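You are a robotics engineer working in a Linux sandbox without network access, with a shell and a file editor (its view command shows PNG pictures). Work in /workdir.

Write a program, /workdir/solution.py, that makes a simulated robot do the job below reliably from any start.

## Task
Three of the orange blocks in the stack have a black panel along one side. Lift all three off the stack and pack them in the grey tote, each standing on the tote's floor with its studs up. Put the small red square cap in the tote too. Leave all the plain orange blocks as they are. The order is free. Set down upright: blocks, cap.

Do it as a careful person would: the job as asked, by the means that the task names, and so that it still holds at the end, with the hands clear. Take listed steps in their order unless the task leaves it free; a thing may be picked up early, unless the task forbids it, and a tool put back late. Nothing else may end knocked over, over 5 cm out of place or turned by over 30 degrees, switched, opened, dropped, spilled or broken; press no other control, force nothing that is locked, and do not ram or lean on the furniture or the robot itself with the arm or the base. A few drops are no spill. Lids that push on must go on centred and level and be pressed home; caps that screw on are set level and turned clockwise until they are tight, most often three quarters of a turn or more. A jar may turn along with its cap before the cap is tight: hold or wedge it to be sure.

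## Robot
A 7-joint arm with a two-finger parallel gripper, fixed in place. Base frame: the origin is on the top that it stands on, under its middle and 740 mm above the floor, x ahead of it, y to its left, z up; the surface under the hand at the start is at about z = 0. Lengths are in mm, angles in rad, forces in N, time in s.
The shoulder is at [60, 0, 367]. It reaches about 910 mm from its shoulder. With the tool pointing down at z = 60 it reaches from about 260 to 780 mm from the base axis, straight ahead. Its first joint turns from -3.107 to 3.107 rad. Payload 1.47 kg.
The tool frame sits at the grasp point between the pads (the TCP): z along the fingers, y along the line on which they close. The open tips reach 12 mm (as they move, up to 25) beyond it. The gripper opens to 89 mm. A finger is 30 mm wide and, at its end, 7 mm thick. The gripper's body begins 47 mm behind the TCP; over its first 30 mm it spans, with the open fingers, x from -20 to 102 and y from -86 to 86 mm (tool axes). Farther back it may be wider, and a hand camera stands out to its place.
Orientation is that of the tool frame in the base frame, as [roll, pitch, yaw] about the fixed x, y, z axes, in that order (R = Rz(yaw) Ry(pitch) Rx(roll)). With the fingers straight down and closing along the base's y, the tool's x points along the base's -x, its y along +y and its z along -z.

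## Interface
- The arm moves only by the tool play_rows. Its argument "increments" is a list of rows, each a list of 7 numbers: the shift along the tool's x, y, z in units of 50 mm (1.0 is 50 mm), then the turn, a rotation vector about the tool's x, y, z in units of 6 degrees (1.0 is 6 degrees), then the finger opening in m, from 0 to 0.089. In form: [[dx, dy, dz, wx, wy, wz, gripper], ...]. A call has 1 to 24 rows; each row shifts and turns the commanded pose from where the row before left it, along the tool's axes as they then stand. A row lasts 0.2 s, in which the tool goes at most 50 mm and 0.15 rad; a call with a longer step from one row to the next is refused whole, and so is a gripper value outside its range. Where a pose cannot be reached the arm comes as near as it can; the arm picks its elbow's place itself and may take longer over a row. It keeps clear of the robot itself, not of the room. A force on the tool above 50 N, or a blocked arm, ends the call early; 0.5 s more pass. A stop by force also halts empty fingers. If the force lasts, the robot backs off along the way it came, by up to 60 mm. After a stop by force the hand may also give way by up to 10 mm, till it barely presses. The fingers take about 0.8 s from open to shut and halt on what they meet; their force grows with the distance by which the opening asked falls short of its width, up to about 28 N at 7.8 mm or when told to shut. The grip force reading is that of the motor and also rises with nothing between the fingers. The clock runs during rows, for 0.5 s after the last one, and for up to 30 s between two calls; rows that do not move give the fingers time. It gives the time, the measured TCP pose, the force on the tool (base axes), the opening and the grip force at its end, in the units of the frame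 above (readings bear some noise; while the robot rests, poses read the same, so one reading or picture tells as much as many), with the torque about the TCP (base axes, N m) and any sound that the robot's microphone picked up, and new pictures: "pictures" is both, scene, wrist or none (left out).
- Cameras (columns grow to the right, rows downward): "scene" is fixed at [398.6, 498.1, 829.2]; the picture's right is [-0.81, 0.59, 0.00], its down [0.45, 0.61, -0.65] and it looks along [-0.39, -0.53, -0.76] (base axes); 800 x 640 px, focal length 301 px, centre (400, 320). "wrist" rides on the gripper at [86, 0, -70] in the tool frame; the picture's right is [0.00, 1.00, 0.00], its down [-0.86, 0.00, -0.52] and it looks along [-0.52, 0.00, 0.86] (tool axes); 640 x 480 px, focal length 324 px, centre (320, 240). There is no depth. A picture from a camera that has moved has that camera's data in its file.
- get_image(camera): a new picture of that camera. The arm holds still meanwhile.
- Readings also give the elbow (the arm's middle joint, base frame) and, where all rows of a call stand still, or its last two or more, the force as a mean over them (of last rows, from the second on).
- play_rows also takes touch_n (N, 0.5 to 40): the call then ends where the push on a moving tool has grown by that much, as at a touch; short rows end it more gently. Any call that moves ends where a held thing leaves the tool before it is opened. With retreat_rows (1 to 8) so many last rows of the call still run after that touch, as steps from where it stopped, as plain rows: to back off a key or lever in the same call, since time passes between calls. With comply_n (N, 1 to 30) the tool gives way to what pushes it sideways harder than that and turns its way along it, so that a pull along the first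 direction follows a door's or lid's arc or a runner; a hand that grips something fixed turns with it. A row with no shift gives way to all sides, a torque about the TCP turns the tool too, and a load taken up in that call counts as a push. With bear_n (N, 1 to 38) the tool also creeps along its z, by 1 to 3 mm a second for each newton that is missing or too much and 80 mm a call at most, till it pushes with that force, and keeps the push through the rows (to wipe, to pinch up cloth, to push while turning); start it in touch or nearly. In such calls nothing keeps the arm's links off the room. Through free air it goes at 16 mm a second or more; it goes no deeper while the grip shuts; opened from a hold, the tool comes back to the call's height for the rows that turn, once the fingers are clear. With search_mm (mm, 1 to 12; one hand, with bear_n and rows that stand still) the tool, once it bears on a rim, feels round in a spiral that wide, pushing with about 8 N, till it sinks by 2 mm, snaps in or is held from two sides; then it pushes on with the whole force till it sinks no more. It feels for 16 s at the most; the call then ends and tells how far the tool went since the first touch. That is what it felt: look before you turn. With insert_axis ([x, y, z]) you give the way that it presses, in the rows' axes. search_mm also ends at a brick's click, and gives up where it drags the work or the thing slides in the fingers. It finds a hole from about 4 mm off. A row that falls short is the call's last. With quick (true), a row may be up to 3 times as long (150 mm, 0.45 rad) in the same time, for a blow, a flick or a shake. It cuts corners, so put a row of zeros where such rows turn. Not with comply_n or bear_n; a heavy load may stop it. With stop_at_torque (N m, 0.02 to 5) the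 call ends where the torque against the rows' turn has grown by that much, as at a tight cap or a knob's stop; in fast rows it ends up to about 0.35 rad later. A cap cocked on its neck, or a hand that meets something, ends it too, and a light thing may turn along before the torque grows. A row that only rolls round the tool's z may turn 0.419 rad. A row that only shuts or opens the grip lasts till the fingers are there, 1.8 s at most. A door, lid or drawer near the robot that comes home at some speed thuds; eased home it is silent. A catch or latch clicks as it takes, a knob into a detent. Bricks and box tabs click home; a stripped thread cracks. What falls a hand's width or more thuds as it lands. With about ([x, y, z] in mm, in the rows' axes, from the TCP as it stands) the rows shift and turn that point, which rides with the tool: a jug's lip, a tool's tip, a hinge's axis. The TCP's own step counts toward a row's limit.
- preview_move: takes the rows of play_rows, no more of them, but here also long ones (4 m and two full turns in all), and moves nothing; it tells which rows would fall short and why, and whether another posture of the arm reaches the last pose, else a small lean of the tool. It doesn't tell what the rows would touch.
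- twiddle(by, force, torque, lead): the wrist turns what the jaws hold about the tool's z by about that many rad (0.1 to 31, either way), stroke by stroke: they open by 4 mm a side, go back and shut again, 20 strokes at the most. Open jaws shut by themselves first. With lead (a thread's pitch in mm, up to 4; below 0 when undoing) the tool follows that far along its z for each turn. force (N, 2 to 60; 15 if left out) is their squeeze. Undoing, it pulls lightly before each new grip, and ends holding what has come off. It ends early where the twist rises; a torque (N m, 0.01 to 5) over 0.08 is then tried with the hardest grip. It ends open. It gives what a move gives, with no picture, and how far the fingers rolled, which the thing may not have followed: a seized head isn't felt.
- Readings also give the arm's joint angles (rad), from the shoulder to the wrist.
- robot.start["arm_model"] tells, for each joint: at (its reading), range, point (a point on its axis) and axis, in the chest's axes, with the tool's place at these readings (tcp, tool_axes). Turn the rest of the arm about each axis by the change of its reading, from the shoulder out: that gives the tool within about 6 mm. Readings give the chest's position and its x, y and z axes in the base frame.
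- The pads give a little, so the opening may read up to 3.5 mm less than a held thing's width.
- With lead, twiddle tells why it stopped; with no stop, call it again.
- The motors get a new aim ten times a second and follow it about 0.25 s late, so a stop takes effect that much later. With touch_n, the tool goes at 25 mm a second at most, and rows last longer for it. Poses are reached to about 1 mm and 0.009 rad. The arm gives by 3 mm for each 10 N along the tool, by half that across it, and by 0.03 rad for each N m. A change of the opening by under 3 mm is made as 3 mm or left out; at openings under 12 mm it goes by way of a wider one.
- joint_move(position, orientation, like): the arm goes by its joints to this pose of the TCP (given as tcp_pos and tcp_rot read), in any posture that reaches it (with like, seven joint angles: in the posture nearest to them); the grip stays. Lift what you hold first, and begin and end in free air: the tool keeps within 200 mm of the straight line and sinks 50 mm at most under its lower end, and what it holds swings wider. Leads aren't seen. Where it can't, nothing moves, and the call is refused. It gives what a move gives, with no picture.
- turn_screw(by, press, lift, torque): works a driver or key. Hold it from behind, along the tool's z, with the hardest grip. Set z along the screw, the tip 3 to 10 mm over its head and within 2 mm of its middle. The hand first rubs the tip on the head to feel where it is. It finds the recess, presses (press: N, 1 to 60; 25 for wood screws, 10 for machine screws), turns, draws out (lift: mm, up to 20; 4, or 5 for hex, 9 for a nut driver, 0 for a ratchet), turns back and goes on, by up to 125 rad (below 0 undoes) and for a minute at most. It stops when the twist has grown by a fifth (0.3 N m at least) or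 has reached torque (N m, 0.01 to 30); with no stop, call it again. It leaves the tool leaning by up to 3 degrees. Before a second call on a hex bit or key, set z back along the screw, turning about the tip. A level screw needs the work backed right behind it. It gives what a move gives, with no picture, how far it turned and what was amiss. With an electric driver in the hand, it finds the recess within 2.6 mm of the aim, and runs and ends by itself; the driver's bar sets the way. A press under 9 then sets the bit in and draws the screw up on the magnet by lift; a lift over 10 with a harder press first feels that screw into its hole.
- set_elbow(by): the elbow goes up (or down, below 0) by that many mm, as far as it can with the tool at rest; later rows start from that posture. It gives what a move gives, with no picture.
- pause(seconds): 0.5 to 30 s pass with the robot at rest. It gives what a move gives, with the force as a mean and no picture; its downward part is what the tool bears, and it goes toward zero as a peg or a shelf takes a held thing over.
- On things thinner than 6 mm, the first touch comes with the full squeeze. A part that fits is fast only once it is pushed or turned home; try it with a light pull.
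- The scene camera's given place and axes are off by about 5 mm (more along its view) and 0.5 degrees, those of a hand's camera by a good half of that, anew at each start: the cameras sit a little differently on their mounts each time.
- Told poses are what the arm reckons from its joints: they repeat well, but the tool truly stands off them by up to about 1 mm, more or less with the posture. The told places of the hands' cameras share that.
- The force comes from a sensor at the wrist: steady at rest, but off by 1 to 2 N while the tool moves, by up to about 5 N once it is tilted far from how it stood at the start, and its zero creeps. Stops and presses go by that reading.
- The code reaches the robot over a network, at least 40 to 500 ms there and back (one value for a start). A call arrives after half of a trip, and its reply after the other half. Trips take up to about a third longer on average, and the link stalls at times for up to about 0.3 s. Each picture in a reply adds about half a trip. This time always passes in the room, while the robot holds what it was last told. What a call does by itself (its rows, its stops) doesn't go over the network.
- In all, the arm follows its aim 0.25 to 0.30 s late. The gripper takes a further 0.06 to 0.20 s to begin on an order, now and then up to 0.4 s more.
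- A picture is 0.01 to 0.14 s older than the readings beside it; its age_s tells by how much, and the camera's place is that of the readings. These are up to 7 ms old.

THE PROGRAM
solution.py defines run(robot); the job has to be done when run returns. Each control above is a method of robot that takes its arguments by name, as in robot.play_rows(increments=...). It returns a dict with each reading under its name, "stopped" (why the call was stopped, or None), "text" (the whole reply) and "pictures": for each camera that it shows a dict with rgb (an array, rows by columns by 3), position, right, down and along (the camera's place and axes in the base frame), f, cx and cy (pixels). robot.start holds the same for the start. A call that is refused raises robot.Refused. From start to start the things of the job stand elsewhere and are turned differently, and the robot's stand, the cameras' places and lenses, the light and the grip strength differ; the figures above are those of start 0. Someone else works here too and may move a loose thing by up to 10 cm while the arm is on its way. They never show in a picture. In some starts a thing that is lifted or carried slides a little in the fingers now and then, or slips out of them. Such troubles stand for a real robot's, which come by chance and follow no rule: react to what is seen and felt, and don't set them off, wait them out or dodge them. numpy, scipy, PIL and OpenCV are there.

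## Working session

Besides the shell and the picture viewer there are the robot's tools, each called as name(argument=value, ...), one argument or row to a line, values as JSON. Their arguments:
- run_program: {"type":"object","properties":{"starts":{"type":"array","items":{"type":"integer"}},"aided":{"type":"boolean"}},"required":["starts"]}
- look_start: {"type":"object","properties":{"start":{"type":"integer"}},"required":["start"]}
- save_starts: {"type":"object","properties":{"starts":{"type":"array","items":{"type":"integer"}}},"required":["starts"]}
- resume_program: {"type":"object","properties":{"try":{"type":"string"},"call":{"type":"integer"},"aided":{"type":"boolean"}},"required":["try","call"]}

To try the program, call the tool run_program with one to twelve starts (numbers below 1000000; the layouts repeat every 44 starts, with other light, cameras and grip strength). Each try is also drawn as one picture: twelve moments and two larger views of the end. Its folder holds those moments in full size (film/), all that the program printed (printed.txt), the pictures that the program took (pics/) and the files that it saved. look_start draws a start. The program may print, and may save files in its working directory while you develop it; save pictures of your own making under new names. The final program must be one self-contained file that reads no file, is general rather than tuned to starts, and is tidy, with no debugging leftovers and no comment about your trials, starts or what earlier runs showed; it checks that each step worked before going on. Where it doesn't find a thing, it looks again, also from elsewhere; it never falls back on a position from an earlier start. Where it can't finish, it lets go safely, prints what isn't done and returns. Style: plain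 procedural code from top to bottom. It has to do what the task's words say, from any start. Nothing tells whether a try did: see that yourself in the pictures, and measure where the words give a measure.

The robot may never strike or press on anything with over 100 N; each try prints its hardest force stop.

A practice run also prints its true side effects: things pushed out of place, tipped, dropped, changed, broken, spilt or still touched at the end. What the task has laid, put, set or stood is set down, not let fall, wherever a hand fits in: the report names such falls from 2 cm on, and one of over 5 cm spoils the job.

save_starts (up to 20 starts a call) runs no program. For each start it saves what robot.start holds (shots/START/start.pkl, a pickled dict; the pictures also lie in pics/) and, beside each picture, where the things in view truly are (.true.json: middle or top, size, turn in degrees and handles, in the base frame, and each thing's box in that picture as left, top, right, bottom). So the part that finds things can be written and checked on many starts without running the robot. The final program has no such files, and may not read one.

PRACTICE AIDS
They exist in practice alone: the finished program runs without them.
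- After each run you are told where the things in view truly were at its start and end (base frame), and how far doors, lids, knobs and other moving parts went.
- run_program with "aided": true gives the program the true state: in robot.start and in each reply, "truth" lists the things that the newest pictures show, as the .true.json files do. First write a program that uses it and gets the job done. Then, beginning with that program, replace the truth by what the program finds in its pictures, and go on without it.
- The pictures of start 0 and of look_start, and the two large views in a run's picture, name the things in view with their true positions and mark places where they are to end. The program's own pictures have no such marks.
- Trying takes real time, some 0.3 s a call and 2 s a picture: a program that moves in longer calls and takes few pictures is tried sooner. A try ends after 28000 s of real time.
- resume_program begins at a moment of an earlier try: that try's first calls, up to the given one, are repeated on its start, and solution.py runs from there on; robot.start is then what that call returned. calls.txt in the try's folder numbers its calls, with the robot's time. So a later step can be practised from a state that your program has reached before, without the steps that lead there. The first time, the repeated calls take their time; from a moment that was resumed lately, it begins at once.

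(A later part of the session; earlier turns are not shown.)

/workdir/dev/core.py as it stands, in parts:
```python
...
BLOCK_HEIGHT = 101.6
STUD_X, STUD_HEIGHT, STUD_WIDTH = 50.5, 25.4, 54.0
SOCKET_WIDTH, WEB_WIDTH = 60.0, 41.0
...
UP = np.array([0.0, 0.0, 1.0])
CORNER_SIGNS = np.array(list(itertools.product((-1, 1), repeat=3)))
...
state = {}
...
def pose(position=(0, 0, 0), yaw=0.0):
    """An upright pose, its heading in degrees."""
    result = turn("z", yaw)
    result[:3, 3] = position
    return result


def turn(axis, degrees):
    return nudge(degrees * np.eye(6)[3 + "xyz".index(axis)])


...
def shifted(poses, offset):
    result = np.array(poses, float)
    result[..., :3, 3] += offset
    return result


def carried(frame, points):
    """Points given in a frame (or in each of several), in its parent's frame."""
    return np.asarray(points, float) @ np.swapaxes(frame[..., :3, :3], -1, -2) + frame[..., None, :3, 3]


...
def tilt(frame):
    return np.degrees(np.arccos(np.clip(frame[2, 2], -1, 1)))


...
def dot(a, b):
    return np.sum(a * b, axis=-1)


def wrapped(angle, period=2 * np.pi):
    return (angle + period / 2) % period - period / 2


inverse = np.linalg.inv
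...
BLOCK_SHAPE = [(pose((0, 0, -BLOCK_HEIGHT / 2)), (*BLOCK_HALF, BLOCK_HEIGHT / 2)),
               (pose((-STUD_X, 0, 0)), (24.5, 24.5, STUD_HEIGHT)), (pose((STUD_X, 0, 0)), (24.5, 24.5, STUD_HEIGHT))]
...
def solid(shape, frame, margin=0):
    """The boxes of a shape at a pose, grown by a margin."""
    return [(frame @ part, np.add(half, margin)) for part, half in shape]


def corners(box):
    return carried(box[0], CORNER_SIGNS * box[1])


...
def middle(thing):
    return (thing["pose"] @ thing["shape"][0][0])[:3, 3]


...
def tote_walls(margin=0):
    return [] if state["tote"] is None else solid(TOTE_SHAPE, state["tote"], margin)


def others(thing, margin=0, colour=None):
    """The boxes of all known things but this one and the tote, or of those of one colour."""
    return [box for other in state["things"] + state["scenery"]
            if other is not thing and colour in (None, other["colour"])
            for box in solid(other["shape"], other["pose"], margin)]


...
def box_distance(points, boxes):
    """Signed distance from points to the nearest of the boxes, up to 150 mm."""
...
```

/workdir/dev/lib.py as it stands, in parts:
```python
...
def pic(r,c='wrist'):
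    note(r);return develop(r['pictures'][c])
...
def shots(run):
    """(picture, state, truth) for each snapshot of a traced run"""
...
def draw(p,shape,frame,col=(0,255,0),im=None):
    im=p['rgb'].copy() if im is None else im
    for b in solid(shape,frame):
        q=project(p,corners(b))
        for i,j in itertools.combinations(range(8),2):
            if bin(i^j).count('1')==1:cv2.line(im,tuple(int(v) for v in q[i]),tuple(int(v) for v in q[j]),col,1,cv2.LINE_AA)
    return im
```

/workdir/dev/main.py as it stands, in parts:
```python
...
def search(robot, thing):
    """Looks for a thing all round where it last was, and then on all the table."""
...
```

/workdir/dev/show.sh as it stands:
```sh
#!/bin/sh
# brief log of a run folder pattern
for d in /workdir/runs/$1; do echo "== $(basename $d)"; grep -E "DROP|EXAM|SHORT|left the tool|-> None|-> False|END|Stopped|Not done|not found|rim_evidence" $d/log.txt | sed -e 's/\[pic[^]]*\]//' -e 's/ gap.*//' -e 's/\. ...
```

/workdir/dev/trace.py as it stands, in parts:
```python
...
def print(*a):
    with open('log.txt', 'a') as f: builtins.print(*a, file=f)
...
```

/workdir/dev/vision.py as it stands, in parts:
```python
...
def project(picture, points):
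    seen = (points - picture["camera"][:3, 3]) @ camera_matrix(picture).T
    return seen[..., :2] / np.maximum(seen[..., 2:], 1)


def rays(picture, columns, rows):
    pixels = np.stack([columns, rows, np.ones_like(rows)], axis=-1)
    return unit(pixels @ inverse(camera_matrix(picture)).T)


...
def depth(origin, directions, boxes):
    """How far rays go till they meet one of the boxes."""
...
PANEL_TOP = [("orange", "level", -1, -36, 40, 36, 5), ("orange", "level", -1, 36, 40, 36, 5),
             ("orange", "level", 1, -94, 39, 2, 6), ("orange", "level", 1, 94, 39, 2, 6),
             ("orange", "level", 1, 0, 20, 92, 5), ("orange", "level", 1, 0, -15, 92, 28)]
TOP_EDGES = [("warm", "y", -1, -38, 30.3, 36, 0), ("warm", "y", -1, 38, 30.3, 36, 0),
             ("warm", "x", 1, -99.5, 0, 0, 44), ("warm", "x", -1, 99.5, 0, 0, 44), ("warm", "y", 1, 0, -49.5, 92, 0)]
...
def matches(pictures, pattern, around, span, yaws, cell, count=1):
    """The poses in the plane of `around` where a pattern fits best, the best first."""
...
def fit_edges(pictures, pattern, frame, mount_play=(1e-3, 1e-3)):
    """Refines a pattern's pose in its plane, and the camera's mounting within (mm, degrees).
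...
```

run_program(
  starts=[25,26,27,28,29,30,31,44,45,46,47,48],
  aided=true,
)

```text
start 25: the program ran to its end; ended at 148 s after 80 calls; force stops 0; side effects: star block was let fall 4 cm into its place; picture: runs/025_start25/film.png
truly, at the start (base frame, mm): star block middle [807.0, -333.0, 222.0], turned 87.0 degrees; crate top [664.0, 161.0, 4.0], turned -49.0 degrees; star block middle [602.0, -323.0, 222.0], turned 87.0 degrees; star block middle [598.0, -426.0, 222.0], turned 87.0 degrees; cap marker middle [280.0, -390.0, 47.0], turned -38.0 degrees; block middle [593.0, -529.0, 222.0], turned 87.0 degrees; block middle [603.0, -323.0, 121.0], turned 87.0 degrees; block middle [598.0, -426.0, 121.0], turned 87.0 degrees
truly, at the end (base frame, mm): star block middle [671.0, 250.0, 68.0], turned -139.0 degrees; crate top [664.0, 161.0, 4.0], turned -49.0 degrees; star block middle [745.0, 82.0, 68.0], turned 131.0 degrees; star block middle [572.0, -377.0, 248.0], turned 88.0 degrees; cap marker middle [280.0, -390.0, 47.0], turned -38.0 degrees; block middle [593.0, -529.0, 222.0], turned 87.0 degrees; block middle [803.0, -436.0, 222.0], turned 87.0 degrees; block middle [602.0, -323.0, 121.0], turned 87.0 degrees
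DROPPED 2 75 hand [  1. 117.  70.] rests [-28.  46.  25.] tilt 0 yaw 1

start 26: the program ran to its end; ended at 333 s after 151 calls; force stops 0; side effects: star blockb2 tipped; star blockb2 was dropped, not set down; star block was let fall 6 cm into its place; picture: runs/025_start26/film.png
truly, at the start (base frame, mm): star block middle [144.0, 583.0, 222.0], turned -93.0 degrees; crate top [425.0, 38.0, 4.0], turned 13.0 degrees; star block middle [348.0, 573.0, 222.0], turned -93.0 degrees; star block middle [353.0, 676.0, 222.0], turned -93.0 degrees; cap marker middle [539.0, 309.0, 47.0], turned -111.0 degrees; block middle [348.0, 573.0, 121.0], turned -93.0 degrees; grey tote middle [425.0, 38.0, 90.0], turned 13.0 degrees
truly, at the end (base frame, mm): star block middle [532.0, 74.0, 68.0], turned -167.0 degrees; crate top [425.0, 38.0, 4.0], turned 13.0 degrees; star block middle [378.0, -37.0, 68.0], turned -77.0 degrees; star block middle [361.0, 562.0, 235.0], turned 92.0 degrees; cap marker middle [539.0, 309.0, 47.0], turned -111.0 degrees; block middle [147.0, 686.0, 222.0], turned -93.0 degrees; block middle [357.0, 779.0, 222.0], turned -93.0 degrees; block middle [348.0, 572.0, 121.0], turned -93.0 degrees; block middle [152.0, 789.0, 222.0], turned -93.0 degrees; block middle [353.0, 677.0, 121.0], turned -93.0 degrees
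DROPPED 2 60 hand [ 1. 93. 69.] rests [-15. 115.  12.] tilt 90 yaw -175

start 27: the program ran to its end; ended at 184 s after 83 calls; force stops 0; side effects: star blockb2 tipped; star blockb2 was dropped, not set down; star block was let fall 5 cm into its place; picture: runs/025_start27/film.png
truly, at the start (base frame, mm): star block middle [806.0, -333.0, 222.0], turned 87.0 degrees; crate top [541.0, 91.0, 4.0], turned 62.0 degrees; star block middle [602.0, -323.0, 222.0], turned 87.0 degrees; star block middle [597.0, -426.0, 222.0], turned 87.0 degrees; cap marker middle [297.0, -331.0, 47.0], turned 30.0 degrees; block middle [593.0, -529.0, 222.0], turned 87.0 degrees; block middle [602.0, -323.0, 121.0], turned 87.0 degrees; block middle [597.0, -427.0, 121.0], turned 87.0 degrees; block middle [587.0, -632.0, 222.0], turned 87.0 degrees
truly, at the end (base frame, mm): star block middle [456.0, 66.0, 68.0], turned -28.0 degrees; star block middle [586.0, 194.0, 68.0], turned -118.0 degrees; star block middle [604.0, -314.0, 235.0], turned -103.0 degrees; cap marker middle [297.0, -331.0, 47.0], turned 30.0 degrees; block middle [593.0, -529.0, 222.0], turned 87.0 degrees; block middle [803.0, -436.0, 222.0], turned 87.0 degrees; block middle [600.0, -322.0, 121.0], turned 87.0 degrees; block middle [595.0, -428.0, 121.0], turned 87.0 degrees
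DROPPED 2 53 hand [ 0. 93. 69.] rests [  1. 114.  12.] tilt 90 yaw 170

start 28: the program ran to its end; ended at 171 s after 80 calls; force stops 0; side effects: star blockb2 tipped; star blockb2 was dropped, not set down; star block was let fall 6 cm into its place; picture: runs/025_start28/film.png
truly, at the start (base frame, mm): star block middle [144.0, 583.0, 222.0], turned -93.0 degrees; crate top [385.0, 150.0, 4.0], turned 148.0 degrees; star block middle [348.0, 573.0, 222.0], turned -93.0 degrees; star block middle [353.0, 676.0, 222.0], turned -93.0 degrees; cap marker middle [605.0, 521.0, 47.0], turned -91.0 degrees; block middle [143.0, 583.0, 121.0], turned -93.0 degrees; block middle [147.0, 686.0, 222.0], turned -93.0 degrees; block middle [348.0, 573.0, 121.0], turned -93.0 degrees
truly, at the end (base frame, mm): star block middle [380.0, 143.0, 68.0], turned 148.0 degrees; star block middle [482.0, 81.0, 68.0], turned -32.0 degrees; star block middle [406.0, 637.0, 232.0], turned -93.0 degrees; cap marker middle [605.0, 521.0, 47.0], turned -91.0 degrees; block middle [147.0, 686.0, 222.0], turned -93.0 degrees; block middle [357.0, 779.0, 222.0], turned -93.0 degrees; block middle [348.0, 570.0, 121.0], turned -93.0 degrees
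DROPPED 2 88 hand [ -1. 116.  68.] rests [-55.  37.   9.] tilt 63 yaw 0

start 29: the program ran to its end; ended at 172 s after 82 calls; force stops 0; side effects: star block was let fall 4 cm into its place; picture: runs/025_start29/film.png
truly, at the start (base frame, mm): star block middle [144.0, 583.0, 222.0], turned -93.0 degrees; crate top [495.0, -10.0, 4.0], turned -59.0 degrees; star block middle [348.0, 573.0, 222.0], turned -93.0 degrees; star block middle [353.0, 676.0, 222.0], turned -93.0 degrees; cap marker middle [696.0, 330.0, 47.0], turned -125.0 degrees; block middle [147.0, 686.0, 222.0], turned -93.0 degrees; block middle [143.0, 583.0, 121.0], turned -93.0 degrees; block middle [152.0, 789.0, 222.0], turned -93.0 degrees; block middle [348.0, 573.0, 121.0], turned -93.0 degrees; block middle [357.0, 779.0, 222.0], turned -93.0 degrees; block middle [158.0, 892.0, 222.0], turned -93.0 degrees
truly, at the end (base frame, mm): star block middle [474.0, -94.0, 68.0], turned -149.0 degrees; star block middle [581.0, -27.0, 68.0], turned 31.0 degrees; star block middle [362.0, 595.0, 248.0], turned -81.0 degrees; cap marker middle [696.0, 330.0, 47.0], turned -125.0 degrees; block middle [147.0, 686.0, 222.0], turned -93.0 degrees; block middle [357.0, 779.0, 222.0], turned -93.0 degrees; block middle [348.0, 573.0, 121.0], turned -93.0 degrees
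DROPPED 2 88 hand [ -0. 117.  68.] rests [-14.  83.  25.] tilt 0 yaw 12

start 30: the program ran to its end; ended at 116 s after 64 calls; force stops 0; side effects: star blockb2 tipped; star blockb2 was dropped, not set down; star block was let fall 23 cm into its place; picture: runs/025_start30/film.png
truly, at the start (base frame, mm): star block middle [807.0, -333.0, 222.0], turned 87.0 degrees; crate top [626.0, 148.0, 4.0], turned 28.0 degrees; star block middle [602.0, -323.0, 222.0], turned 87.0 degrees; star block middle [598.0, -426.0, 222.0], turned 87.0 degrees; cap marker middle [282.0, -23.0, 47.0], turned 107.0 degrees; grey tote middle [626.0, 148.0, 90.0], turned 28.0 degrees
truly, at the end (base frame, mm): star block middle [711.0, 123.0, 68.0], turned 118.0 degrees; crate top [626.0, 149.0, 4.0], turned 28.0 degrees; star block middle [655.0, -135.0, 51.0], turned -77.0 degrees; star block middle [597.0, -426.0, 222.0], turned 87.0 degrees; cap marker middle [282.0, -23.0, 47.0], turned 107.0 degrees; block middle [602.0, -325.0, 121.0], turned 88.0 degrees
DROPPED 1 47 hand [ 0. 93. 69.] rests [  45.  189. -172.] tilt 90 yaw -164

start 31: the program ran to its end; ended at 155 s after 81 calls; force stops 0; side effects: star blockb2 tipped; star blockb2 was dropped, not set down; star block was let fall 6 cm into its place; picture: runs/025_start31/film.png
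truly, at the start (base frame, mm): star block middle [144.0, 583.0, 222.0], turned -93.0 degrees; star block middle [348.0, 573.0, 222.0], turned -93.0 degrees; star block middle [353.0, 676.0, 222.0], turned -93.0 degrees; cap marker middle [758.0, 266.0, 47.0], turned -179.0 degrees; block middle [143.0, 583.0, 121.0], turned -93.0 degrees; block middle [348.0, 573.0, 121.0], turned -93.0 degrees; block middle [147.0, 686.0, 222.0], turned -93.0 degrees
truly, at the end (base frame, mm): star block middle [586.0, -54.0, 68.0], turned -47.0 degrees; star block middle [504.0, 37.0, 68.0], turned 132.0 degrees; star block middle [368.0, 608.0, 233.0], turned -92.0 degrees; cap marker middle [758.0, 266.0, 47.0], turned -179.0 degrees; block middle [357.0, 779.0, 222.0], turned -93.0 degrees; block middle [147.0, 686.0, 222.0], turned -93.0 degrees; block middle [348.0, 571.0, 121.0], turned -92.0 degrees; block middle [353.0, 679.0, 121.0], turned -93.0 degrees
DROPPED 2 59 hand [-46.  81.  69.] rests [-17.  66.  10.] tilt 64 yaw 1

start 44: the program ran to its end; ended at 162 s after 82 calls; force stops 0; side effects: star block was let fall 4 cm into its place; picture: runs/025_start44/film.png
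truly, at the start (base frame, mm): star block middle [264.0, -735.0, 222.0], turned 42.0 degrees; crate top [552.0, -368.0, 4.0], turned -155.0 degrees; star block middle [127.0, -584.0, 222.0], turned 42.0 degrees; star block middle [50.0, -653.0, 222.0], turned 42.0 degrees; cap marker middle [158.0, -225.0, 47.0], turned -153.0 degrees
truly, at the end (base frame, mm): star block middle [636.0, -399.0, 68.0], turned 115.0 degrees; star block middle [447.0, -406.0, 68.0], turned 25.0 degrees; star block middle [80.0, -609.0, 248.0], turned 29.0 degrees; cap marker middle [158.0, -225.0, 47.0], turned -153.0 degrees; block middle [-26.0, -723.0, 222.0], turned 42.0 degrees; block middle [189.0, -805.0, 222.0], turned 42.0 degrees; block middle [127.0, -584.0, 121.0], turned 42.0 degrees
DROPPED 2 72 hand [ -1. 116.  70.] rests [-14.  50.  25.] tilt 0 yaw -13

start 45: the program ran to its end; ended at 82 s after 45 calls; force stops 0; side effects: star blockf2 tipped; star blockf2 was dropped, not set down; star block was let fall 21 cm into its place; picture: runs/025_start45/film.png
truly, at the start (base frame, mm): star block middle [807.0, -333.0, 222.0], turned 87.0 degrees; crate top [610.0, 112.0, 4.0], turned -147.0 degrees; star block middle [602.0, -323.0, 222.0], turned 87.0 degrees; star block middle [598.0, -426.0, 222.0], turned 87.0 degrees; cap marker middle [282.0, -188.0, 47.0], turned 155.0 degrees; grey tote middle [610.0, 112.0, 90.0], turned -147.0 degrees
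truly, at the end (base frame, mm): star block middle [792.0, -20.0, 64.0], turned -55.0 degrees; crate top [610.0, 113.0, 4.0], turned -147.0 degrees; star block middle [601.0, -323.0, 222.0], turned 88.0 degrees; star block middle [598.0, -426.0, 222.0], turned 87.0 degrees; cap marker middle [282.0, -188.0, 47.0], turned 155.0 degrees; block middle [803.0, -436.0, 222.0], turned 87.0 degrees; block middle [808.0, -333.0, 121.0], turned 87.0 degrees; block middle [603.0, -323.0, 121.0], turned 87.0 degrees; block middle [798.0, -539.0, 222.0], turned 87.0 degrees
DROPPED 0 50 hand [-0. 72. 69.] rests [ -31.  312. -159.] tilt 180 yaw -142

start 46: the program ran to its end; ended at 83 s after 45 calls; force stops 0; side effects: star blockf2 tipped; star blockf2 was dropped, not set down; star block was let fall 22 cm into its place; picture: runs/025_start46/film.png
truly, at the start (base frame, mm): star block middle [706.0, -333.0, 222.0], turned 87.0 degrees; star block middle [502.0, -323.0, 222.0], turned 87.0 degrees; star block middle [497.0, -426.0, 222.0], turned 87.0 degrees; cap marker middle [284.0, -138.0, 47.0], turned -122.0 degrees; block middle [502.0, -323.0, 121.0], turned 87.0 degrees; block middle [493.0, -529.0, 222.0], turned 87.0 degrees; block middle [497.0, -427.0, 121.0], turned 87.0 degrees; block middle [703.0, -436.0, 222.0], turned 87.0 degrees; block middle [492.0, -529.0, 121.0], turned 87.0 degrees; block middle [487.0, -632.0, 222.0], turned 87.0 degrees; block middle [707.0, -333.0, 121.0], turned 87.0 degrees
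truly, at the end (base frame, mm): star block middle [709.0, -159.0, 51.0], turned -62.0 degrees; star block middle [498.0, -322.0, 222.0], turned 89.0 degrees; star block middle [497.0, -426.0, 222.0], turned 87.0 degrees; cap marker middle [284.0, -138.0, 47.0], turned -122.0 degrees; block middle [703.0, -436.0, 222.0], turned 87.0 degrees; block middle [708.0, -333.0, 121.0], turned 87.0 degrees
DROPPED 0 53 hand [ 0. 93. 69.] rests [  -7.  173. -172.] tilt 90 yaw -150

start 47: the program ran to its end; ended at 95 s after 47 calls; force stops 0; side effects: star blockf2 tipped; star blockf2 was dropped, not set down; star block was let fall 22 cm into its place; picture: runs/025_start47/film.png
truly, at the start (base frame, mm): star block middle [707.0, -333.0, 222.0], turned 87.0 degrees; crate top [621.0, 174.0, 4.0], turned 139.0 degrees; star block middle [502.0, -323.0, 222.0], turned 87.0 degrees; star block middle [498.0, -426.0, 222.0], turned 87.0 degrees; cap marker middle [235.0, -150.0, 47.0], turned 180.0 degrees
truly, at the end (base frame, mm): star block middle [709.0, -162.0, 51.0], turned -68.0 degrees; crate top [621.0, 174.0, 4.0], turned 139.0 degrees; star block middle [499.0, -322.0, 222.0], turned 89.0 degrees; star block middle [497.0, -426.0, 222.0], turned 88.0 degrees; cap marker middle [235.0, -150.0, 47.0], turned 180.0 degrees; block middle [703.0, -436.0, 222.0], turned 87.0 degrees; block middle [709.0, -334.0, 121.0], turned 87.0 degrees
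DROPPED 0 48 hand [ 1. 93. 70.] rests [  -7.  171. -172.] tilt 90 yaw -155

start 48: the program ran to its end; ended at 133 s after 64 calls; force stops 0; side effects: star blockb2 was dropped, not set down; star block was let fall 5 cm into its place; picture: runs/025_start48/film.png
truly, at the start (base frame, mm): star block middle [656.0, -583.0, 222.0], turned 87.0 degrees; crate top [360.0, -136.0, 4.0], turned -114.0 degrees; star block middle [452.0, -573.0, 222.0], turned 87.0 degrees; star block middle [447.0, -676.0, 222.0], turned 87.0 degrees; cap marker middle [1.0, -354.0, 47.0], turned 8.0 degrees; grey tote middle [360.0, -136.0, 90.0], turned -114.0 degrees
truly, at the end (base frame, mm): star block middle [399.0, -22.0, 68.0], turned -114.0 degrees; crate top [360.0, -136.0, 4.0], turned -114.0 degrees; star block middle [453.0, -577.0, 222.0], turned 87.0 degrees; star block middle [447.0, -679.0, 222.0], turned 87.0 degrees; cap marker middle [1.0, -354.0, 47.0], turned 8.0 degrees; block middle [451.0, -575.0, 121.0], turned 88.0 degrees; block middle [653.0, -686.0, 222.0], turned 87.0 degrees; block middle [443.0, -780.0, 222.0], turned 88.0 degrees
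DROPPED 1 31 hand [ 0. 69. 69.] rests [ 1. -5. -1.] tilt 0 yaw 0
```

```bash
cd /workdir; dev/show.sh '025_start26' 200; grep -H "left the tool" runs/*/log.txt runs/*/printed.txt | cut -c1-140
```

```text
== 025_start26
   STOP 27 [398, 571, 349] 27 [0, 0, -0] stopped in row 6: the held thing left the tool; the commanded pose is  []
   SHORT 27 <398 571 349 h87 t180> goal <397 571 353 h87 t180> [ 1.009  0.759  0.056  0.887 -0.037  1.494 -0.475]
   STOP 36 [400, 571, 353] 31 [0, -0, 0] stopped in row 6: the held thing left the tool; the commanded pose is  []
   SHORT 36 <400 571 353 h86 t180> goal <400 572 353 h86 t180> [ 1.018  0.782  0.033  0.834 -0.021  1.525 -0.469]
   STOP 46 [387, 360, 354] 0 [0, -0, 0] stopped in row 10: the held thing left the tool; the commanded pose is ['heard: thud']
   SHORT 46 <387 360 354 h86 t180> goal <427 -24 340 h103 t180> [ 0.857  0.038 -0.024  1.916  0.005  1.183 -0.684]
   EXAM block [366 404.   50. ] got [350 395  63] 0 true ([351, 394, 64], 0)
   STOP 71 [401, 393, 307] 32 [0, -0, -0] stopped in row 16: the held thing left the tool; the commanded pose is ['heard: thud']
   SHORT 71 <401 393 307 h87 t180> goal <400 393 353 h87 t180> [ 0.843  0.185  0.012  1.873  0.002  1.08  -0.679]
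   EXAM block [381 405  50. ] got [357 396.   63] 0 true ([358, 394, 64], 0)
Stopped: data
Not done: 1 of the panelled blocks not standing in the tote.
Not done: the cap is not standing in the tote.
END ['block:fallen<347 585 329 h176 t0> x1', 'block:packed<378 -35 105 h-167 t0> x5', 'block:packed<532 73 105 h103 t0> x1', 'cap:standing<538 309 94 h68 t0> xNone']
runs/008_start11/log.txt:  STOP capcarry 183.1 [355.7, -256.0, 320.5] 0.0 stopped in row 7: the held thing left the tool; the commanded pose
runs/008_start18/log.txt:  STOP out 22.1 [38.6, 441.3, 322.5] 10.8 stopped in row 6: the held thing left the tool; the commanded pose is now
runs/008_start18/log.txt:  STOP out 58.6 [342.3, 409.5, 322.8] 23.1 stopped in row 6: the held thing left the tool; the commanded pose is no
runs/008_start18/log.txt:  STOP capcarry 155.0 [718.2, 187.1, 320.2] 0.0 stopped in row 15: the held thing left the tool; the commanded pose
runs/008_start5/log.txt:  STOP carry 77.2 [629.4, -16.9, 401.6] 0.0 stopped in row 10: the held thing left the tool; the commanded pose is n
runs/015_start11/log.txt:   STOP 30 [327.7, 648.3, 188.1] 0.0 [-0.5, 0.6, 0.2] stopped in row 4: the held thing left the tool; the commanded
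runs/016_start55/log.txt:   STOP 25 [332.0, 631.0, 122.9] 53.0 [0.0, 0.2, -1.3] stopped in row 4: the held thing left the tool; the commande
runs/018_start6/log.txt:   STOP 61 [401.7, 674.6, 357.3] 8.7 [0.7, -0.1, 0.1] stopped in row 6: the held thing left the tool; the commanded 
runs/020_start15/log.txt:   STOP 29 [612.0, 323.2, 357.1] 0.0 [0.7, 0.5, -0.1] stopped in row 6: the held thing left the tool; the commanded
runs/020_start15/log.txt:   STOP 111 [614.8, 16.6, 352.3] 0.0 [0.1, 0.4, 0.1] stopped in row 6: the held thing left the tool; the commanded 
runs/020_start16/log.txt:   STOP 46 [551.3, -326.9, 331.5] 0.5 [0.6, 0.3, -0.1] stopped in row 5: the held thing left the tool; the commande
runs/020_start16/log.txt:   STOP 56 [489.9, -214.0, 353.5] 3.1 [-0.1, 0.4, 0.0] stopped in row 6: the held thing left the tool; the commande
runs/020_start5/log.txt:   STOP 29 [755.3, -26.0, 460.5] 0.0 [-2.1, 0.3, -0.7] stopped in row 21: the held thing left the tool; the commande
runs/022_start19/log.txt:   STOP 91 [280.0, -533.8, 234.6] 0.0 [0.1, -0.4, 0.2] stopped in row 7: the held thing left the tool; the commande
runs/023_start15/log.txt:   STOP 76 [389.5, 476.4, 192.8] 16.0 [0.1, 0.4, 0.2] stopped in row 6: the held thing left the tool; the commanded
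runs/024_start18/log.txt:   STOP 84 [741.1, 265.4, 259.8] 0.0 [-0.1, 0.0, -0.2] stopped in row 15: the held thing left the tool; the command
runs/024_start19/log.txt:   STOP 63 [546.7, -422.4, 340.6] 16.0 [0.7, 0.4, -0.2] stopped in row 5: the held thing left the tool; the command
runs/024_start20/log.txt:   STOP 46 [92.2, 534.2, 344.0] 42.8 [-0.1, 0.0, -0.4] stopped in row 6: the held thing left the tool; the commande
runs/025_start26/log.txt:   STOP 27 [398.0, 571.3, 349.2] 27.7 [0.7, 0.0, -0.3] stopped in row 6: the held thing left the tool; the commande
runs/025_start26/log.txt:   STOP 36 [400.9, 571.9, 353.4] 31.7 [0.0, -0.1, 0.1] stopped in row 6: the held thing left the tool; the commande
runs/025_start26/log.txt:   STOP 46 [387.2, 360.8, 354.7] 0.0 [0.1, -0.3, 0.1] stopped in row 10: the held thing left the tool; the commande
runs/025_start26/log.txt:   STOP 71 [401.8, 393.2, 307.2] 32.4 [0.5, -0.1, -0.1] stopped in row 16: the held thing left the tool; the comman
runs/007_start1/printed.txt:  STOP out 71.7 [557.7, -221.6, 322.5] 0.0 stopped in row 6: the held thing left the tool; the commanded pose is
```

```bash
cd /workdir/dev; cat data.py; cat > t13.py <<'E'
from lib import *
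ims=[]
for s in (25,26,28,31):
    g=shots(f'025_start{s}')
    for i in (-5,-4,-2,-1):
        p=g(g.n+i); t=[t for t in state['things'] if t['status']=='fallen'][0]
        c=project(p,middle(t)*[1,1,0]+220*UP); x,y=np.clip(c.astype(int)-150,0,[340,180])
        ims.append(p['rgb'][y:y+300,x:x+300])
Image.fromarray(np.vstack([np.hstack(ims[i:i+4]) for i in range(0,16,4)])).save('/tmp/a.png')
E
python3 t13.py
```

```text
import pickle,glob,numpy as np
from PIL import Image
def logs(pat='runs/00[78]_*'):
    for d in sorted(glob.glob('/workdir/'+pat)):
        yield int(d.split('start')[1]),pickle.load(open(d+'/log.pkl','rb'))
def sheet(ims,cols,w,out='/tmp/a.png'):
    ims=[Image.fromarray(i) for i in ims]
    h=int(w*ims[0].height/ims[0].width);W=Image.new('RGB',(cols*w,h*((len(ims)+cols-1)//cols)))
    for i,im in enumerate(ims):W.paste(im.resize((w,h),Image.LANCZOS),((i%cols)*w,(i//cols)*h))
    W.save(out)
```

View /tmp/a.png

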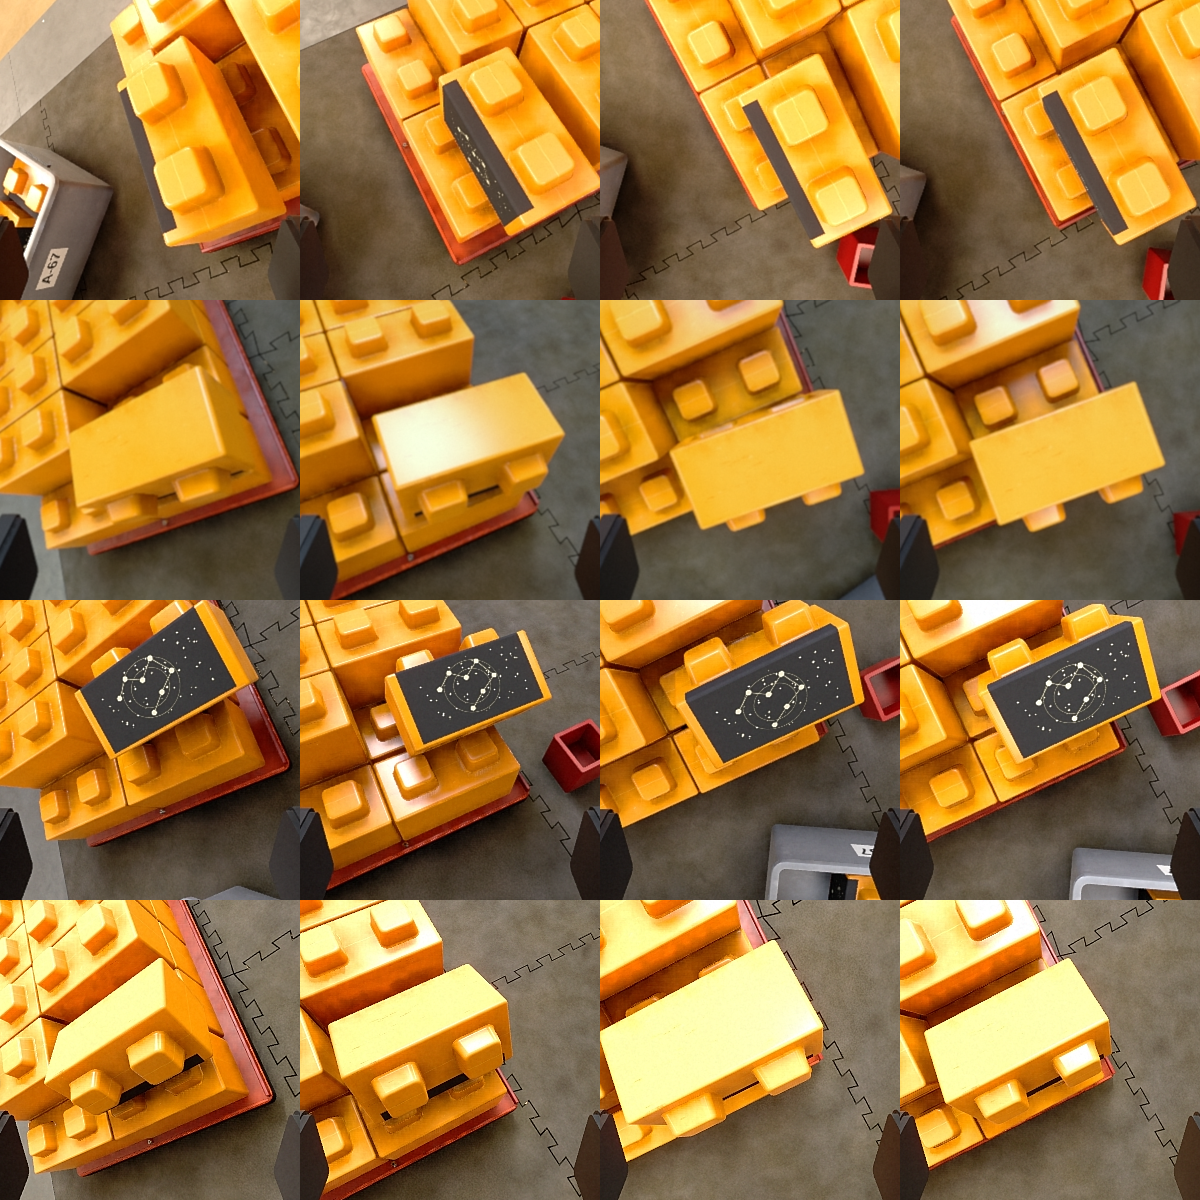

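```bash
cd /workdir/dev; cat > wire.py <<'E'


# ---------------------------------------------------------------- a block among its like

def wires(box, step):
    """Spots along a box's edges: the points, the edges' directions and the normals of the two faces."""
    frame, half = box
    rows = []
    for (along, *across), signs in itertools.product(((0, 1, 2), (1, 2, 0), (2, 0, 1)), CORNER_SIGNS[:4, 1:]):
        normals, count = np.eye(3)[across] * signs[:, None], int(2 * half[along] / step)
        for share in (2 * np.arange(count) + 1) / max(count, 1) - 1:
            direction = np.eye(3)[along]
            rows.append((frame[:3, 3] + (normals.sum(axis=0) + share * direction) * half, direction, *normals))
    return np.array(rows)


def edge_distances(picture):
    """For eight directions: how many pixels away the nearest edge on something orange is that runs that way."""
    smooth = cv2.GaussianBlur(np.asarray(picture["rgb"], np.uint8), (0, 0), 1.2)
    slopes = np.array([cv2.Sobel(smooth, cv2.CV_32F, *order).sum(axis=2) for order in ((1, 0), (0, 1))])
    edges = (cv2.Canny(*slopes.astype(np.int16), 25, 50, L2gradient=True) > 0)
    edges &= ndimage.binary_dilation(picture["orange"] > 0.5, iterations=3)
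    angle = np.arctan2(-slopes[0], slopes[1])
    return np.array([ndimage.distance_transform_edt(~edges | (np.abs(wrapped(angle - way, np.pi)) > 0.33))
                     for way in np.arange(8) * np.pi / 8])


def wire_gaps(picture, distances, spots, frames):
    """For each pose and spot: how far (mm) the spot shows from a like edge; NaN if it faces away or is out of view."""
    points = carried(frames, spots[:, 0])
    pixels = project(picture, points)
    run = project(picture, carried(frames, spots[:, 0] + spots[:, 1])) - pixels
    ways = np.round(np.arctan2(run[..., 1], run[..., 0]) * 8 / np.pi).astype(int) % 8
    columns, rows = np.moveaxis(np.clip(np.round(pixels), 0, np.array(distances.shape[:0:-1]) - 1).astype(int), -1, 0)
    eye = np.einsum("nj,njk->nk", picture["camera"][:3, 3] - frames[:, :3, 3], frames[:, :3, :3])
    facing = np.any([eye @ normals.T > dot(spots[:, 0], normals) for normals in (spots[:, 2], spots[:, 3])], axis=0)
    size = np.linalg.norm(eye, axis=1, keepdims=True) / picture["f"]
    return np.where(facing, size * distances[ways, rows, columns], np.nan)


def scattered(random, spread, count):
    """Random small moves: shifts (mm) and turns (degrees) with these six standard deviations."""
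    change = random.normal(0, spread, (count, 6))
    moves = shifted([np.eye(4)] * count, change[:, :3])
    moves[:, :3, :3] = Rotation.from_rotvec(change[:, 3:], degrees=True).as_matrix()
    return moves


def fit_wires(pictures, block, place):
    """Misfit and pose of a block round a place, found by its edges, as it may lie on others of its colour."""
    random, boxes = np.random.default_rng(), others(block) + tote_walls()
    maps = [edge_distances(picture) for picture in pictures]
    body = (pose(), np.subtract(BLOCK_SHAPE[0][1], 1))

    def misfits(frames, width):
        gaps = np.hstack([wire_gaps(*view, wires(body, 20 + width), frames) for view in zip(pictures, maps)])
        return np.nanmean(np.minimum(gaps / width, 1), axis=1)

    frames = shifted(scattered(random, 0, 150000), random.uniform((*(place[:2] - 150), 50), (*(place[:2] + 150), 360), (150000, 3)))
    angles = random.uniform((0, -1, 0), (90, 1, 180), (len(frames), 3))
    angles[:, 1] = 40 * angles[:, 1]**3
    frames[:, :3, :3] = Rotation.from_euler("xyz", angles, degrees=True).as_matrix()
    for width in (24, 20, 16, 13, 10, 8, 6, 5, 4, 4):
        core = carried(frames, [(-STUD_X, 0, 0), (STUD_X, 0, 0)])
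        room = np.minimum(box_distance(core, boxes), core[..., 2]).min(axis=1)
        frames = frames[(room > 40) & (room < 75)]
        scores = misfits(frames, width)
        best = frames[np.argsort(scores)[:width**2]]
        if DEBUG: print(width, len(frames), scores.min(), best[0, :3, 3])
        count = 12 * width**2 + 1000
        frames = np.concatenate([best, best[random.integers(len(best), size=count)] @ scattered(random, width * np.array([.3, .3, .3, .3, .2, .2]), count)])
    marks = np.concatenate([wires((pose((x, 0, z)), (half, half, 0)), 10) for x in (-STUD_X, STUD_X)
                            for z, half in ((STUD_HEIGHT - 1, 25.5), (-BLOCK_HEIGHT, 30.5))])

    def evidence(frame):
        total = 0
        for picture, distances in zip(pictures, maps):
            origin = picture["camera"][:3, 3]
            in_sight = depth(origin, carried(frame, marks[:, 0]) - origin, solid(BLOCK_SHAPE, frame, -2) + boxes) > 1
            total += np.nansum((3 - np.minimum(wire_gaps(picture, distances, marks, frame[None])[0], 5))[in_sight])
        return total

    rolls = [best[0] @ turn("x", roll) @ inverse(BLOCK_SHAPE[0][0]) for roll in range(0, 360, 90)]
    if DEBUG is not None: print('   ev', [round(evidence(f)) for f in rolls])
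    return scores.min(), max(rolls, key=evidence)
E
cat > t14.py <<'E'
from lib import *
import time,sys
DEBUG=False
exec(open('wire.py').read())
ims=[]
for s in (25,26,27,28,29,31,44,48,30,46):
    g=shots(f'025_start{s}')
    P=[g(g.n+i) for i in (-5,-4,-3,-2)];g(g.n-1)
    b=[t for t in state['things'] if t['status']=='fallen'][0]
    known=[middle(t) for t in state['things'] if t is not b]
    T=[t for t in state['truth'] if t['name']=='star block' and min(np.linalg.norm(k-t['centre']) for k in known)>30][0]
    t0=time.time();m,f=fit_wires(P,b,middle(b))
    c=np.array([corners(x) for x in solid(BLOCK_SHAPE,f)]).reshape(-1,3)
    print(s,round(m,2),carried(f,[(0,0,-38.2)])[0]-T['centre'],round(tilt(f)),T['tilt'],round(time.time()-t0,1))
    p=P[1];im=draw(p,BLOCK_SHAPE,f,(0,0,255));c=project(p,f[:3,3]); x,y=np.clip(c.astype(int)-125,0,[390,230]);ims.append(im[y:y+250,x:x+250])
Image.fromarray(np.vstack([np.hstack(ims[i:i+5]) for i in range(0,10,5)])).save('/tmp/a.png')
E
python3 t14.py; nproc
```

```text
   ev [-337, 99, -335, 67]
25 0.38 [ -1.08   0.97 -25.13] 179 0 2.4
   ev [-190, -559, 174, -441]
26 0.3 [-0.29  1.08  0.05] 90 90 2.4
   ev [400, -516, -5, -315]
27 0.25 [-0.42 -1.32 -0.41] 89 90 2.4
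   ev [360, -558, -153, -414]
28 0.34 [-1.01  1.13 -0.53] 64 63 2.5
   ev [-265, 49, -303, 87]
29 0.37 [-0.45  3.55 -2.25] 0 0 2.5
   ev [-385, -43, -526, 229]
31 0.25 [ 0.91 -0.72 -1.64] 65 64 2.4
   ev [-148, 25, -229, 42]
44 0.36 [ 1.8  -0.57 -1.39] 1 0 2.5
   ev [-155, -318, -232, -332]
48 0.63 [ 3.14  3.73 19.41] 5 0 2.4
   ev [-264, -537, 63, -385]
30 0.21 [-1.25  0.76  1.77] 90 90 2.5
   ev [-228, -558, 83, -415]
46 0.29 [ 2.23 -1.66 -0.93] 91 90 2.4
2
```

```bash
cd /workdir/dev; cat > wire.py <<'E'


# ---------------------------------------------------------------- a block among its like

def wires(box, step):
    """Spots along a box's edges: each a point, the edge's direction and the normals of its two faces."""
    frame, half = box
    spots = []
    for (along, *across), signs in itertools.product(((0, 1, 2), (1, 2, 0), (2, 0, 1)), CORNER_SIGNS[:4, 1:]):
        direction, normals = np.eye(3)[along], np.eye(3)[across] * signs[:, None]
        for share in np.linspace(-1, 1, 2 * int(2 * half[along] / step) + 1)[1::2]:
            spots.append((frame[:3, 3] + (normals.sum(axis=0) + share * direction) * half, direction, *normals))
    return np.array(spots)


def with_edges(picture, boxes):
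    """Adds how far each pixel is from an orange edge in each of eight directions, and the depth of the boxes."""
    smooth = cv2.GaussianBlur(np.asarray(picture["rgb"], np.float32).sum(axis=2), (0, 0), 1.2)
    slopes = np.array([cv2.Sobel(smooth, -1, *order) for order in ((1, 0), (0, 1))])
    edges = cv2.Canny(*slopes.astype(np.int16), 25, 50, L2gradient=True) > 0
    edges &= ndimage.binary_dilation(picture["orange"] > 0.5, iterations=3)
    angle = np.arctan2(-slopes[0], slopes[1])
    gaps = [ndimage.distance_transform_edt(~edges | (np.abs(wrapped(angle - way, np.pi)) > 0.33))
            for way in np.arange(8) * np.pi / 8]
    rows, columns = np.indices(edges.shape)[:, 2::4, 2::4]
    depths = depth(picture["camera"][:3, 3], rays(picture, columns.ravel(), rows.ravel()), boxes)
    return {**picture, "edges": np.array(gaps), "depth": depths.reshape(rows.shape)}


def wire_misses(picture, spots, frames, width):
    """For each pose and spot: from 0 on a like edge to 1 at `width` from it; 0.5 if hidden, NaN if facing away."""
    origin, points = picture["camera"][:3, 3], carried(frames, spots[:, 0])
    pixels, distances = project(picture, points), np.linalg.norm(points - origin, axis=-1)
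    runs = project(picture, carried(frames, spots[:, 0] + spots[:, 1])) - pixels
    ways = np.round(np.arctan2(runs[..., 1], runs[..., 0]) * 8 / np.pi).astype(int) % 8
    columns, rows = (np.clip(pixels[..., axis] + 0.5, 0, picture["rgb"].shape[1 - axis] - 1).astype(int)
                     for axis in (0, 1))
    misses = np.minimum(picture["edges"][ways, rows, columns] * distances / picture["f"] / width, 1)
    misses[picture["depth"][rows // 4, columns // 4] < distances - 10] = 0.5
    eyes = np.einsum("nj,njk->nk", origin - frames[:, :3, 3], frames[:, :3, :3])
    facing = np.any([eyes @ normals.T > dot(spots[:, 0], normals) for normals in (spots[:, 2], spots[:, 3])], axis=0)
    return np.where(facing, misses, np.nan)


def stud_evidence(pictures, block):
    """How well the edges of the studs and sockets of a block at this pose show in the pictures."""
    squares = ((STUD_HEIGHT - 1, STUD_WIDTH - 3), (0, STUD_WIDTH), (-BLOCK_HEIGHT, SOCKET_WIDTH))
    spots = np.concatenate([wires((pose((x, 0, z)), (side / 2, side / 2, 0)), 10)
                            for x in (-STUD_X, STUD_X) for z, side in squares])
    evidence = 0
    for picture in pictures:
        origin = picture["camera"][:3, 3]
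        in_sight = depth(origin, carried(block, spots[:, 0]) - origin, solid(BLOCK_SHAPE, block, -2)) > 1
        evidence += np.nansum(0.6 - wire_misses(picture, spots, block[None], 5)[0, in_sight])
    return evidence


def poses_of(places, angles):
    frames = shifted([np.eye(4)] * len(places), places)
    frames[:, :3, :3] = Rotation.from_euler("xyz", angles, degrees=True).as_matrix()
    return frames


def fit_wires(pictures, block, place):
    """Misfit and pose of a block round a place, found by its edges, which also show against other blocks.

    Random poses that rest on something are narrowed down, round by round, to those that fit best.
    """
    random, boxes, count = np.random.default_rng(), others(block) + tote_walls(), 200000
    pictures = [with_edges(picture, boxes) for picture in pictures]
    angles = random.uniform((0, -1, 0), (90, 1, 180), (count, 3))**[1, 3, 1] * [1, 45, 1]
    frames = poses_of(random.uniform((*(place[:2] - 160), 45), (*(place[:2] + 160), 360), (count, 3)), angles)
    for width in (24, 20, 16, 13, 10, 8, 6, 5, 4, 4):
        halves = carried(frames, [(-STUD_X, 0, 0), (STUD_X, 0, 0)])
        room = np.minimum(box_distance(halves, boxes), halves[..., 2]).min(axis=1)
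        frames = frames[(room > 40) & (room < 75)]
        spots = wires((pose(), np.subtract(BLOCK_SHAPE[0][1], 1)), 20 + width)
        misfits = np.nanmean(np.hstack([wire_misses(picture, spots, frames, width) for picture in pictures]), axis=1)
        best = frames[np.argsort(misfits)[:width**2]]
        frames = best[random.integers(len(best), size=12 * width**2 + 1000)]
        frames = np.concatenate([best, frames @ poses_of(*random.normal(0, width / 4, (2, len(frames), 3)))])
    rolls = [best[0] @ turn("x", roll) @ inverse(BLOCK_SHAPE[0][0]) for roll in range(0, 360, 90)]
    return misfits.min(), max(rolls, key=lambda frame: stud_evidence(pictures, frame))
E
python3 - <<'E'
s=open('/workdir/dev/t14.py').read()
s=s.replace("ims=[]","""ims=[]
_se=stud_evidence;EV=[]
def stud_evidence(*a):
    EV.append(round(_se(*a)));return _se(*a)""").replace("round(time.time()-t0,1))","round(time.time()-t0,1),sorted(EV[-4:]))")
open('/workdir/dev/t14.py','w').write(s)
E
python3 t14.py; python3 t14.py
cat > t15.py <<'E'
from lib import *
import re
out=[]
for d in sorted(glob.glob('/workdir/runs/02[45]_*')):
    g=shots(os.path.basename(d));row=[]
    for l in open(d+'/log.txt'):
        m=re.search(r'fit_stacked\(pic(\d+) <(\S+) (\S+) (\S+) h(\S+)',l)
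        if m:
            p=g(int(m[1]));guess=pose([float(m[i]) for i in (2,3,4)],float(m[5]))
            score, guess = matches([p], PANEL_TOP, guess, 24, range(-6, 7, 2), 2)[0]
            row.append(f'{score:.2f}/{fit_edges([p], TOP_EDGES, guess)[1]:.2f}')
    print(d[-2:],*row)
E
python3 t15.py
```

```text
25 0.38 [-0.15  0.39 -0.27] 1 0 3.3 [-99, -80, 22, 46]
26 0.29 [ 0.12  1.35 -0.62] 90 90 3.0 [-157, -110, -24, 56]
27 0.25 [-0.14 -1.72 -0.46] 89 90 3.1 [-134, -104, 17, 94]
28 0.34 [-0.71  0.65  0.46] 63 63 3.1 [-153, -110, 10, 108]
29 0.35 [-0.83  3.18 -1.9 ] 1 0 3.0 [-88, -67, 21, 80]
31 0.23 [ 0.66 -0.55 -0.34] 65 64 3.2 [-146, -103, 8, 88]
44 0.33 [ 2.67 -0.6  -0.66] 1 0 3.3 [-55, -49, 33, 70]
48 0.63 [-5.58  7.18 -2.55] 172 0 3.2 [-106, -44, -43, -12]
30 0.21 [-1.35  0.84  1.26] 90 90 3.5 [-152, -106, -61, 27]
46 0.26 [ 2.05 -1.48 -1.94] 90 90 3.4 [-162, -110, -26, 57]
25 0.38 [-0.23  0.8  -0.27] 1 0 3.4 [-102, -83, 28, 44]
26 0.28 [ 0.22  0.73 -1.25] 90 90 3.2 [-157, -111, -13, 57]
27 0.25 [-0.57 -1.44 -0.06] 90 90 3.2 [-133, -104, 29, 110]
28 0.35 [-0.61  1.73  0.58] 62 63 3.2 [-150, -112, 25, 97]
29 0.34 [-0.67  3.57 -1.32] 1 0 3.1 [-87, -69, 20, 80]
31 0.24 [ 0.82 -0.88 -0.67] 65 64 3.1 [-145, -104, 10, 89]
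44 0.33 [ 1.44 -0.61 -0.55] 0 0 3.3 [-52, -51, 29, 68]
48 0.63 [-5.3   8.37 -1.03] 172 0 3.1 [-110, -41, -36, -16]
30 0.21 [-1.04  0.29  0.88] 90 90 3.5 [-149, -107, -71, 19]
46 0.26 [ 2.28 -1.52 -0.82] 90 90 3.3 [-159, -110, -19, 52]
18 1.00/1.00 0.99/1.00 0.83/1.00 1.00/1.00
19 1.00/1.00 1.00/1.00 1.00/1.00 1.00/1.00 1.00/1.00
20 1.00/1.00 1.00/1.00 0.88/1.00 1.00/1.00
21 1.00/1.00 1.00/1.00 1.00/1.00 1.00/1.00
22 1.00/1.00 1.00/1.00 1.00/1.00 1.00/1.00
23 1.00/1.00 1.00/1.00 1.00/1.00 1.00/1.00
24 1.00/1.00 1.00/1.00 1.00/1.00 1.00/1.00
25 1.00/1.00 0.97/1.00 1.00/1.00 1.00/1.00
26 1.00/1.00 1.00/1.00 1.00/1.00 1.00/1.00 0.83/1.00 1.00/1.00
27 1.00/1.00 1.00/1.00 1.00/1.00 1.00/1.00
28 1.00/1.00 1.00/1.00 0.83/1.00 1.00/1.00
29 1.00/1.00 1.00/1.00 0.83/1.00 1.00/1.00
30 1.00/1.00 1.00/1.00 1.00/1.00
31 1.00/1.00 1.00/1.00 0.92/1.00 0.99/1.00
44 1.00/1.00 1.00/1.00 1.00/1.00 1.00/1.00
45 1.00/1.00 1.00/1.00
46 1.00/1.00 1.00/1.00
47 1.00/1.00 1.00/1.00
48 1.00/1.00 1.00/1.00 1.00/1.00
```

```bash
cd /workdir/dev; sed -i 's/(room > 40) & (room < 75)/(room > 20) \& (room < 70)/' wire.py; cat > t16.py <<'E'
from lib import *
import time,sys
exec(open('wire.py').read())
tab=0
for s in (25,26,28,29,31,44,48,45):
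    g=shots(f'025_start{s}')
    P=[g(g.n+i) for i in (-5,-4,-3,-2)];g(g.n-1)
    b=[t for t in state['things'] if t['status']=='fallen'][0]
    known=[middle(t) for t in state['things'] if t is not b]
    T=[t for t in state['truth'] if t['name']=='star block' and min(np.linalg.norm(k-t['centre']) for k in known)>30][0]
    m,f=fit_wires(P,b,middle(b) if s!=45 else np.array(T['centre']))
    Q=[with_edges(p,others(b)) for p in P]
    print(s,round(m,2),carried(f,[(0,0,-38.2)])[0]-T['centre'],round(tilt(f)),T['tilt'],[round(stud_evidence(Q,f@BLOCK_SHAPE[0][0]@turn('x',r)@inverse(BLOCK_SHAPE[0][0]))) for r in (0,180)])
    def ev(z,side):
        spots = np.concatenate([wires((pose((x, 0, z)), (side / 2, side / 2, 0)), 10) for x in (-STUD_X, STUD_X)]);v=[]
        for p in Q:
            o=p["camera"][:3, 3];ins = depth(o, carried(f, spots[:, 0]) - o, solid(BLOCK_SHAPE, f, -2)) > 1
            v+=list(wire_misses(p,spots,f[None],5)[0,ins])
        return np.nanmean(v)
    if s!=45: tab=tab+np.array([[ev(z,side) for side in (48,51,54,57,60)] for z in (0,3,19,21,23,25)])/7
    else: print([round(ev(-101.6,side),2) for side in (54,57,60,63,66)])
print(tab)
E
python3 t16.py 2>&1 | grep -v -i warn
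```

```text
25 0.37 [ 0.48  0.86 -0.43] 1 0 [39, 30]
26 0.29 [ 0.24  1.31 -0.8 ] 90 90 [57, -19]
28 0.35 [-0.55  1.71 -0.25] 63 63 [100, 19]
29 0.34 [-1.11  3.86 -2.26] 1 0 [69, 18]
31 0.23 [ 0.91 -1.07 -0.72] 64 64 [89, 9]
44 0.35 [ 1.72 -0.8  -0.55] 0 0 [67, 31]
48 0.36 [0.26 0.97 0.13] 1 0 [44, 13]
45 0.48 [ 0.74 -0.95  1.22] 179 180 [6, -94]
[np.float64(0.75), np.float64(0.62), np.float64(0.58), np.float64(0.68), np.float64(0.8)]
[[0.42 0.39 0.39 0.41 0.46]
 [0.54 0.51 0.44 0.42 0.44]
 [0.62 0.66 0.67 0.66 0.65]
 [0.49 0.6  0.64 0.64 0.65]
 [0.38 0.53 0.61 0.64 0.66]
 [0.33 0.49 0.59 0.65 0.68]]
```

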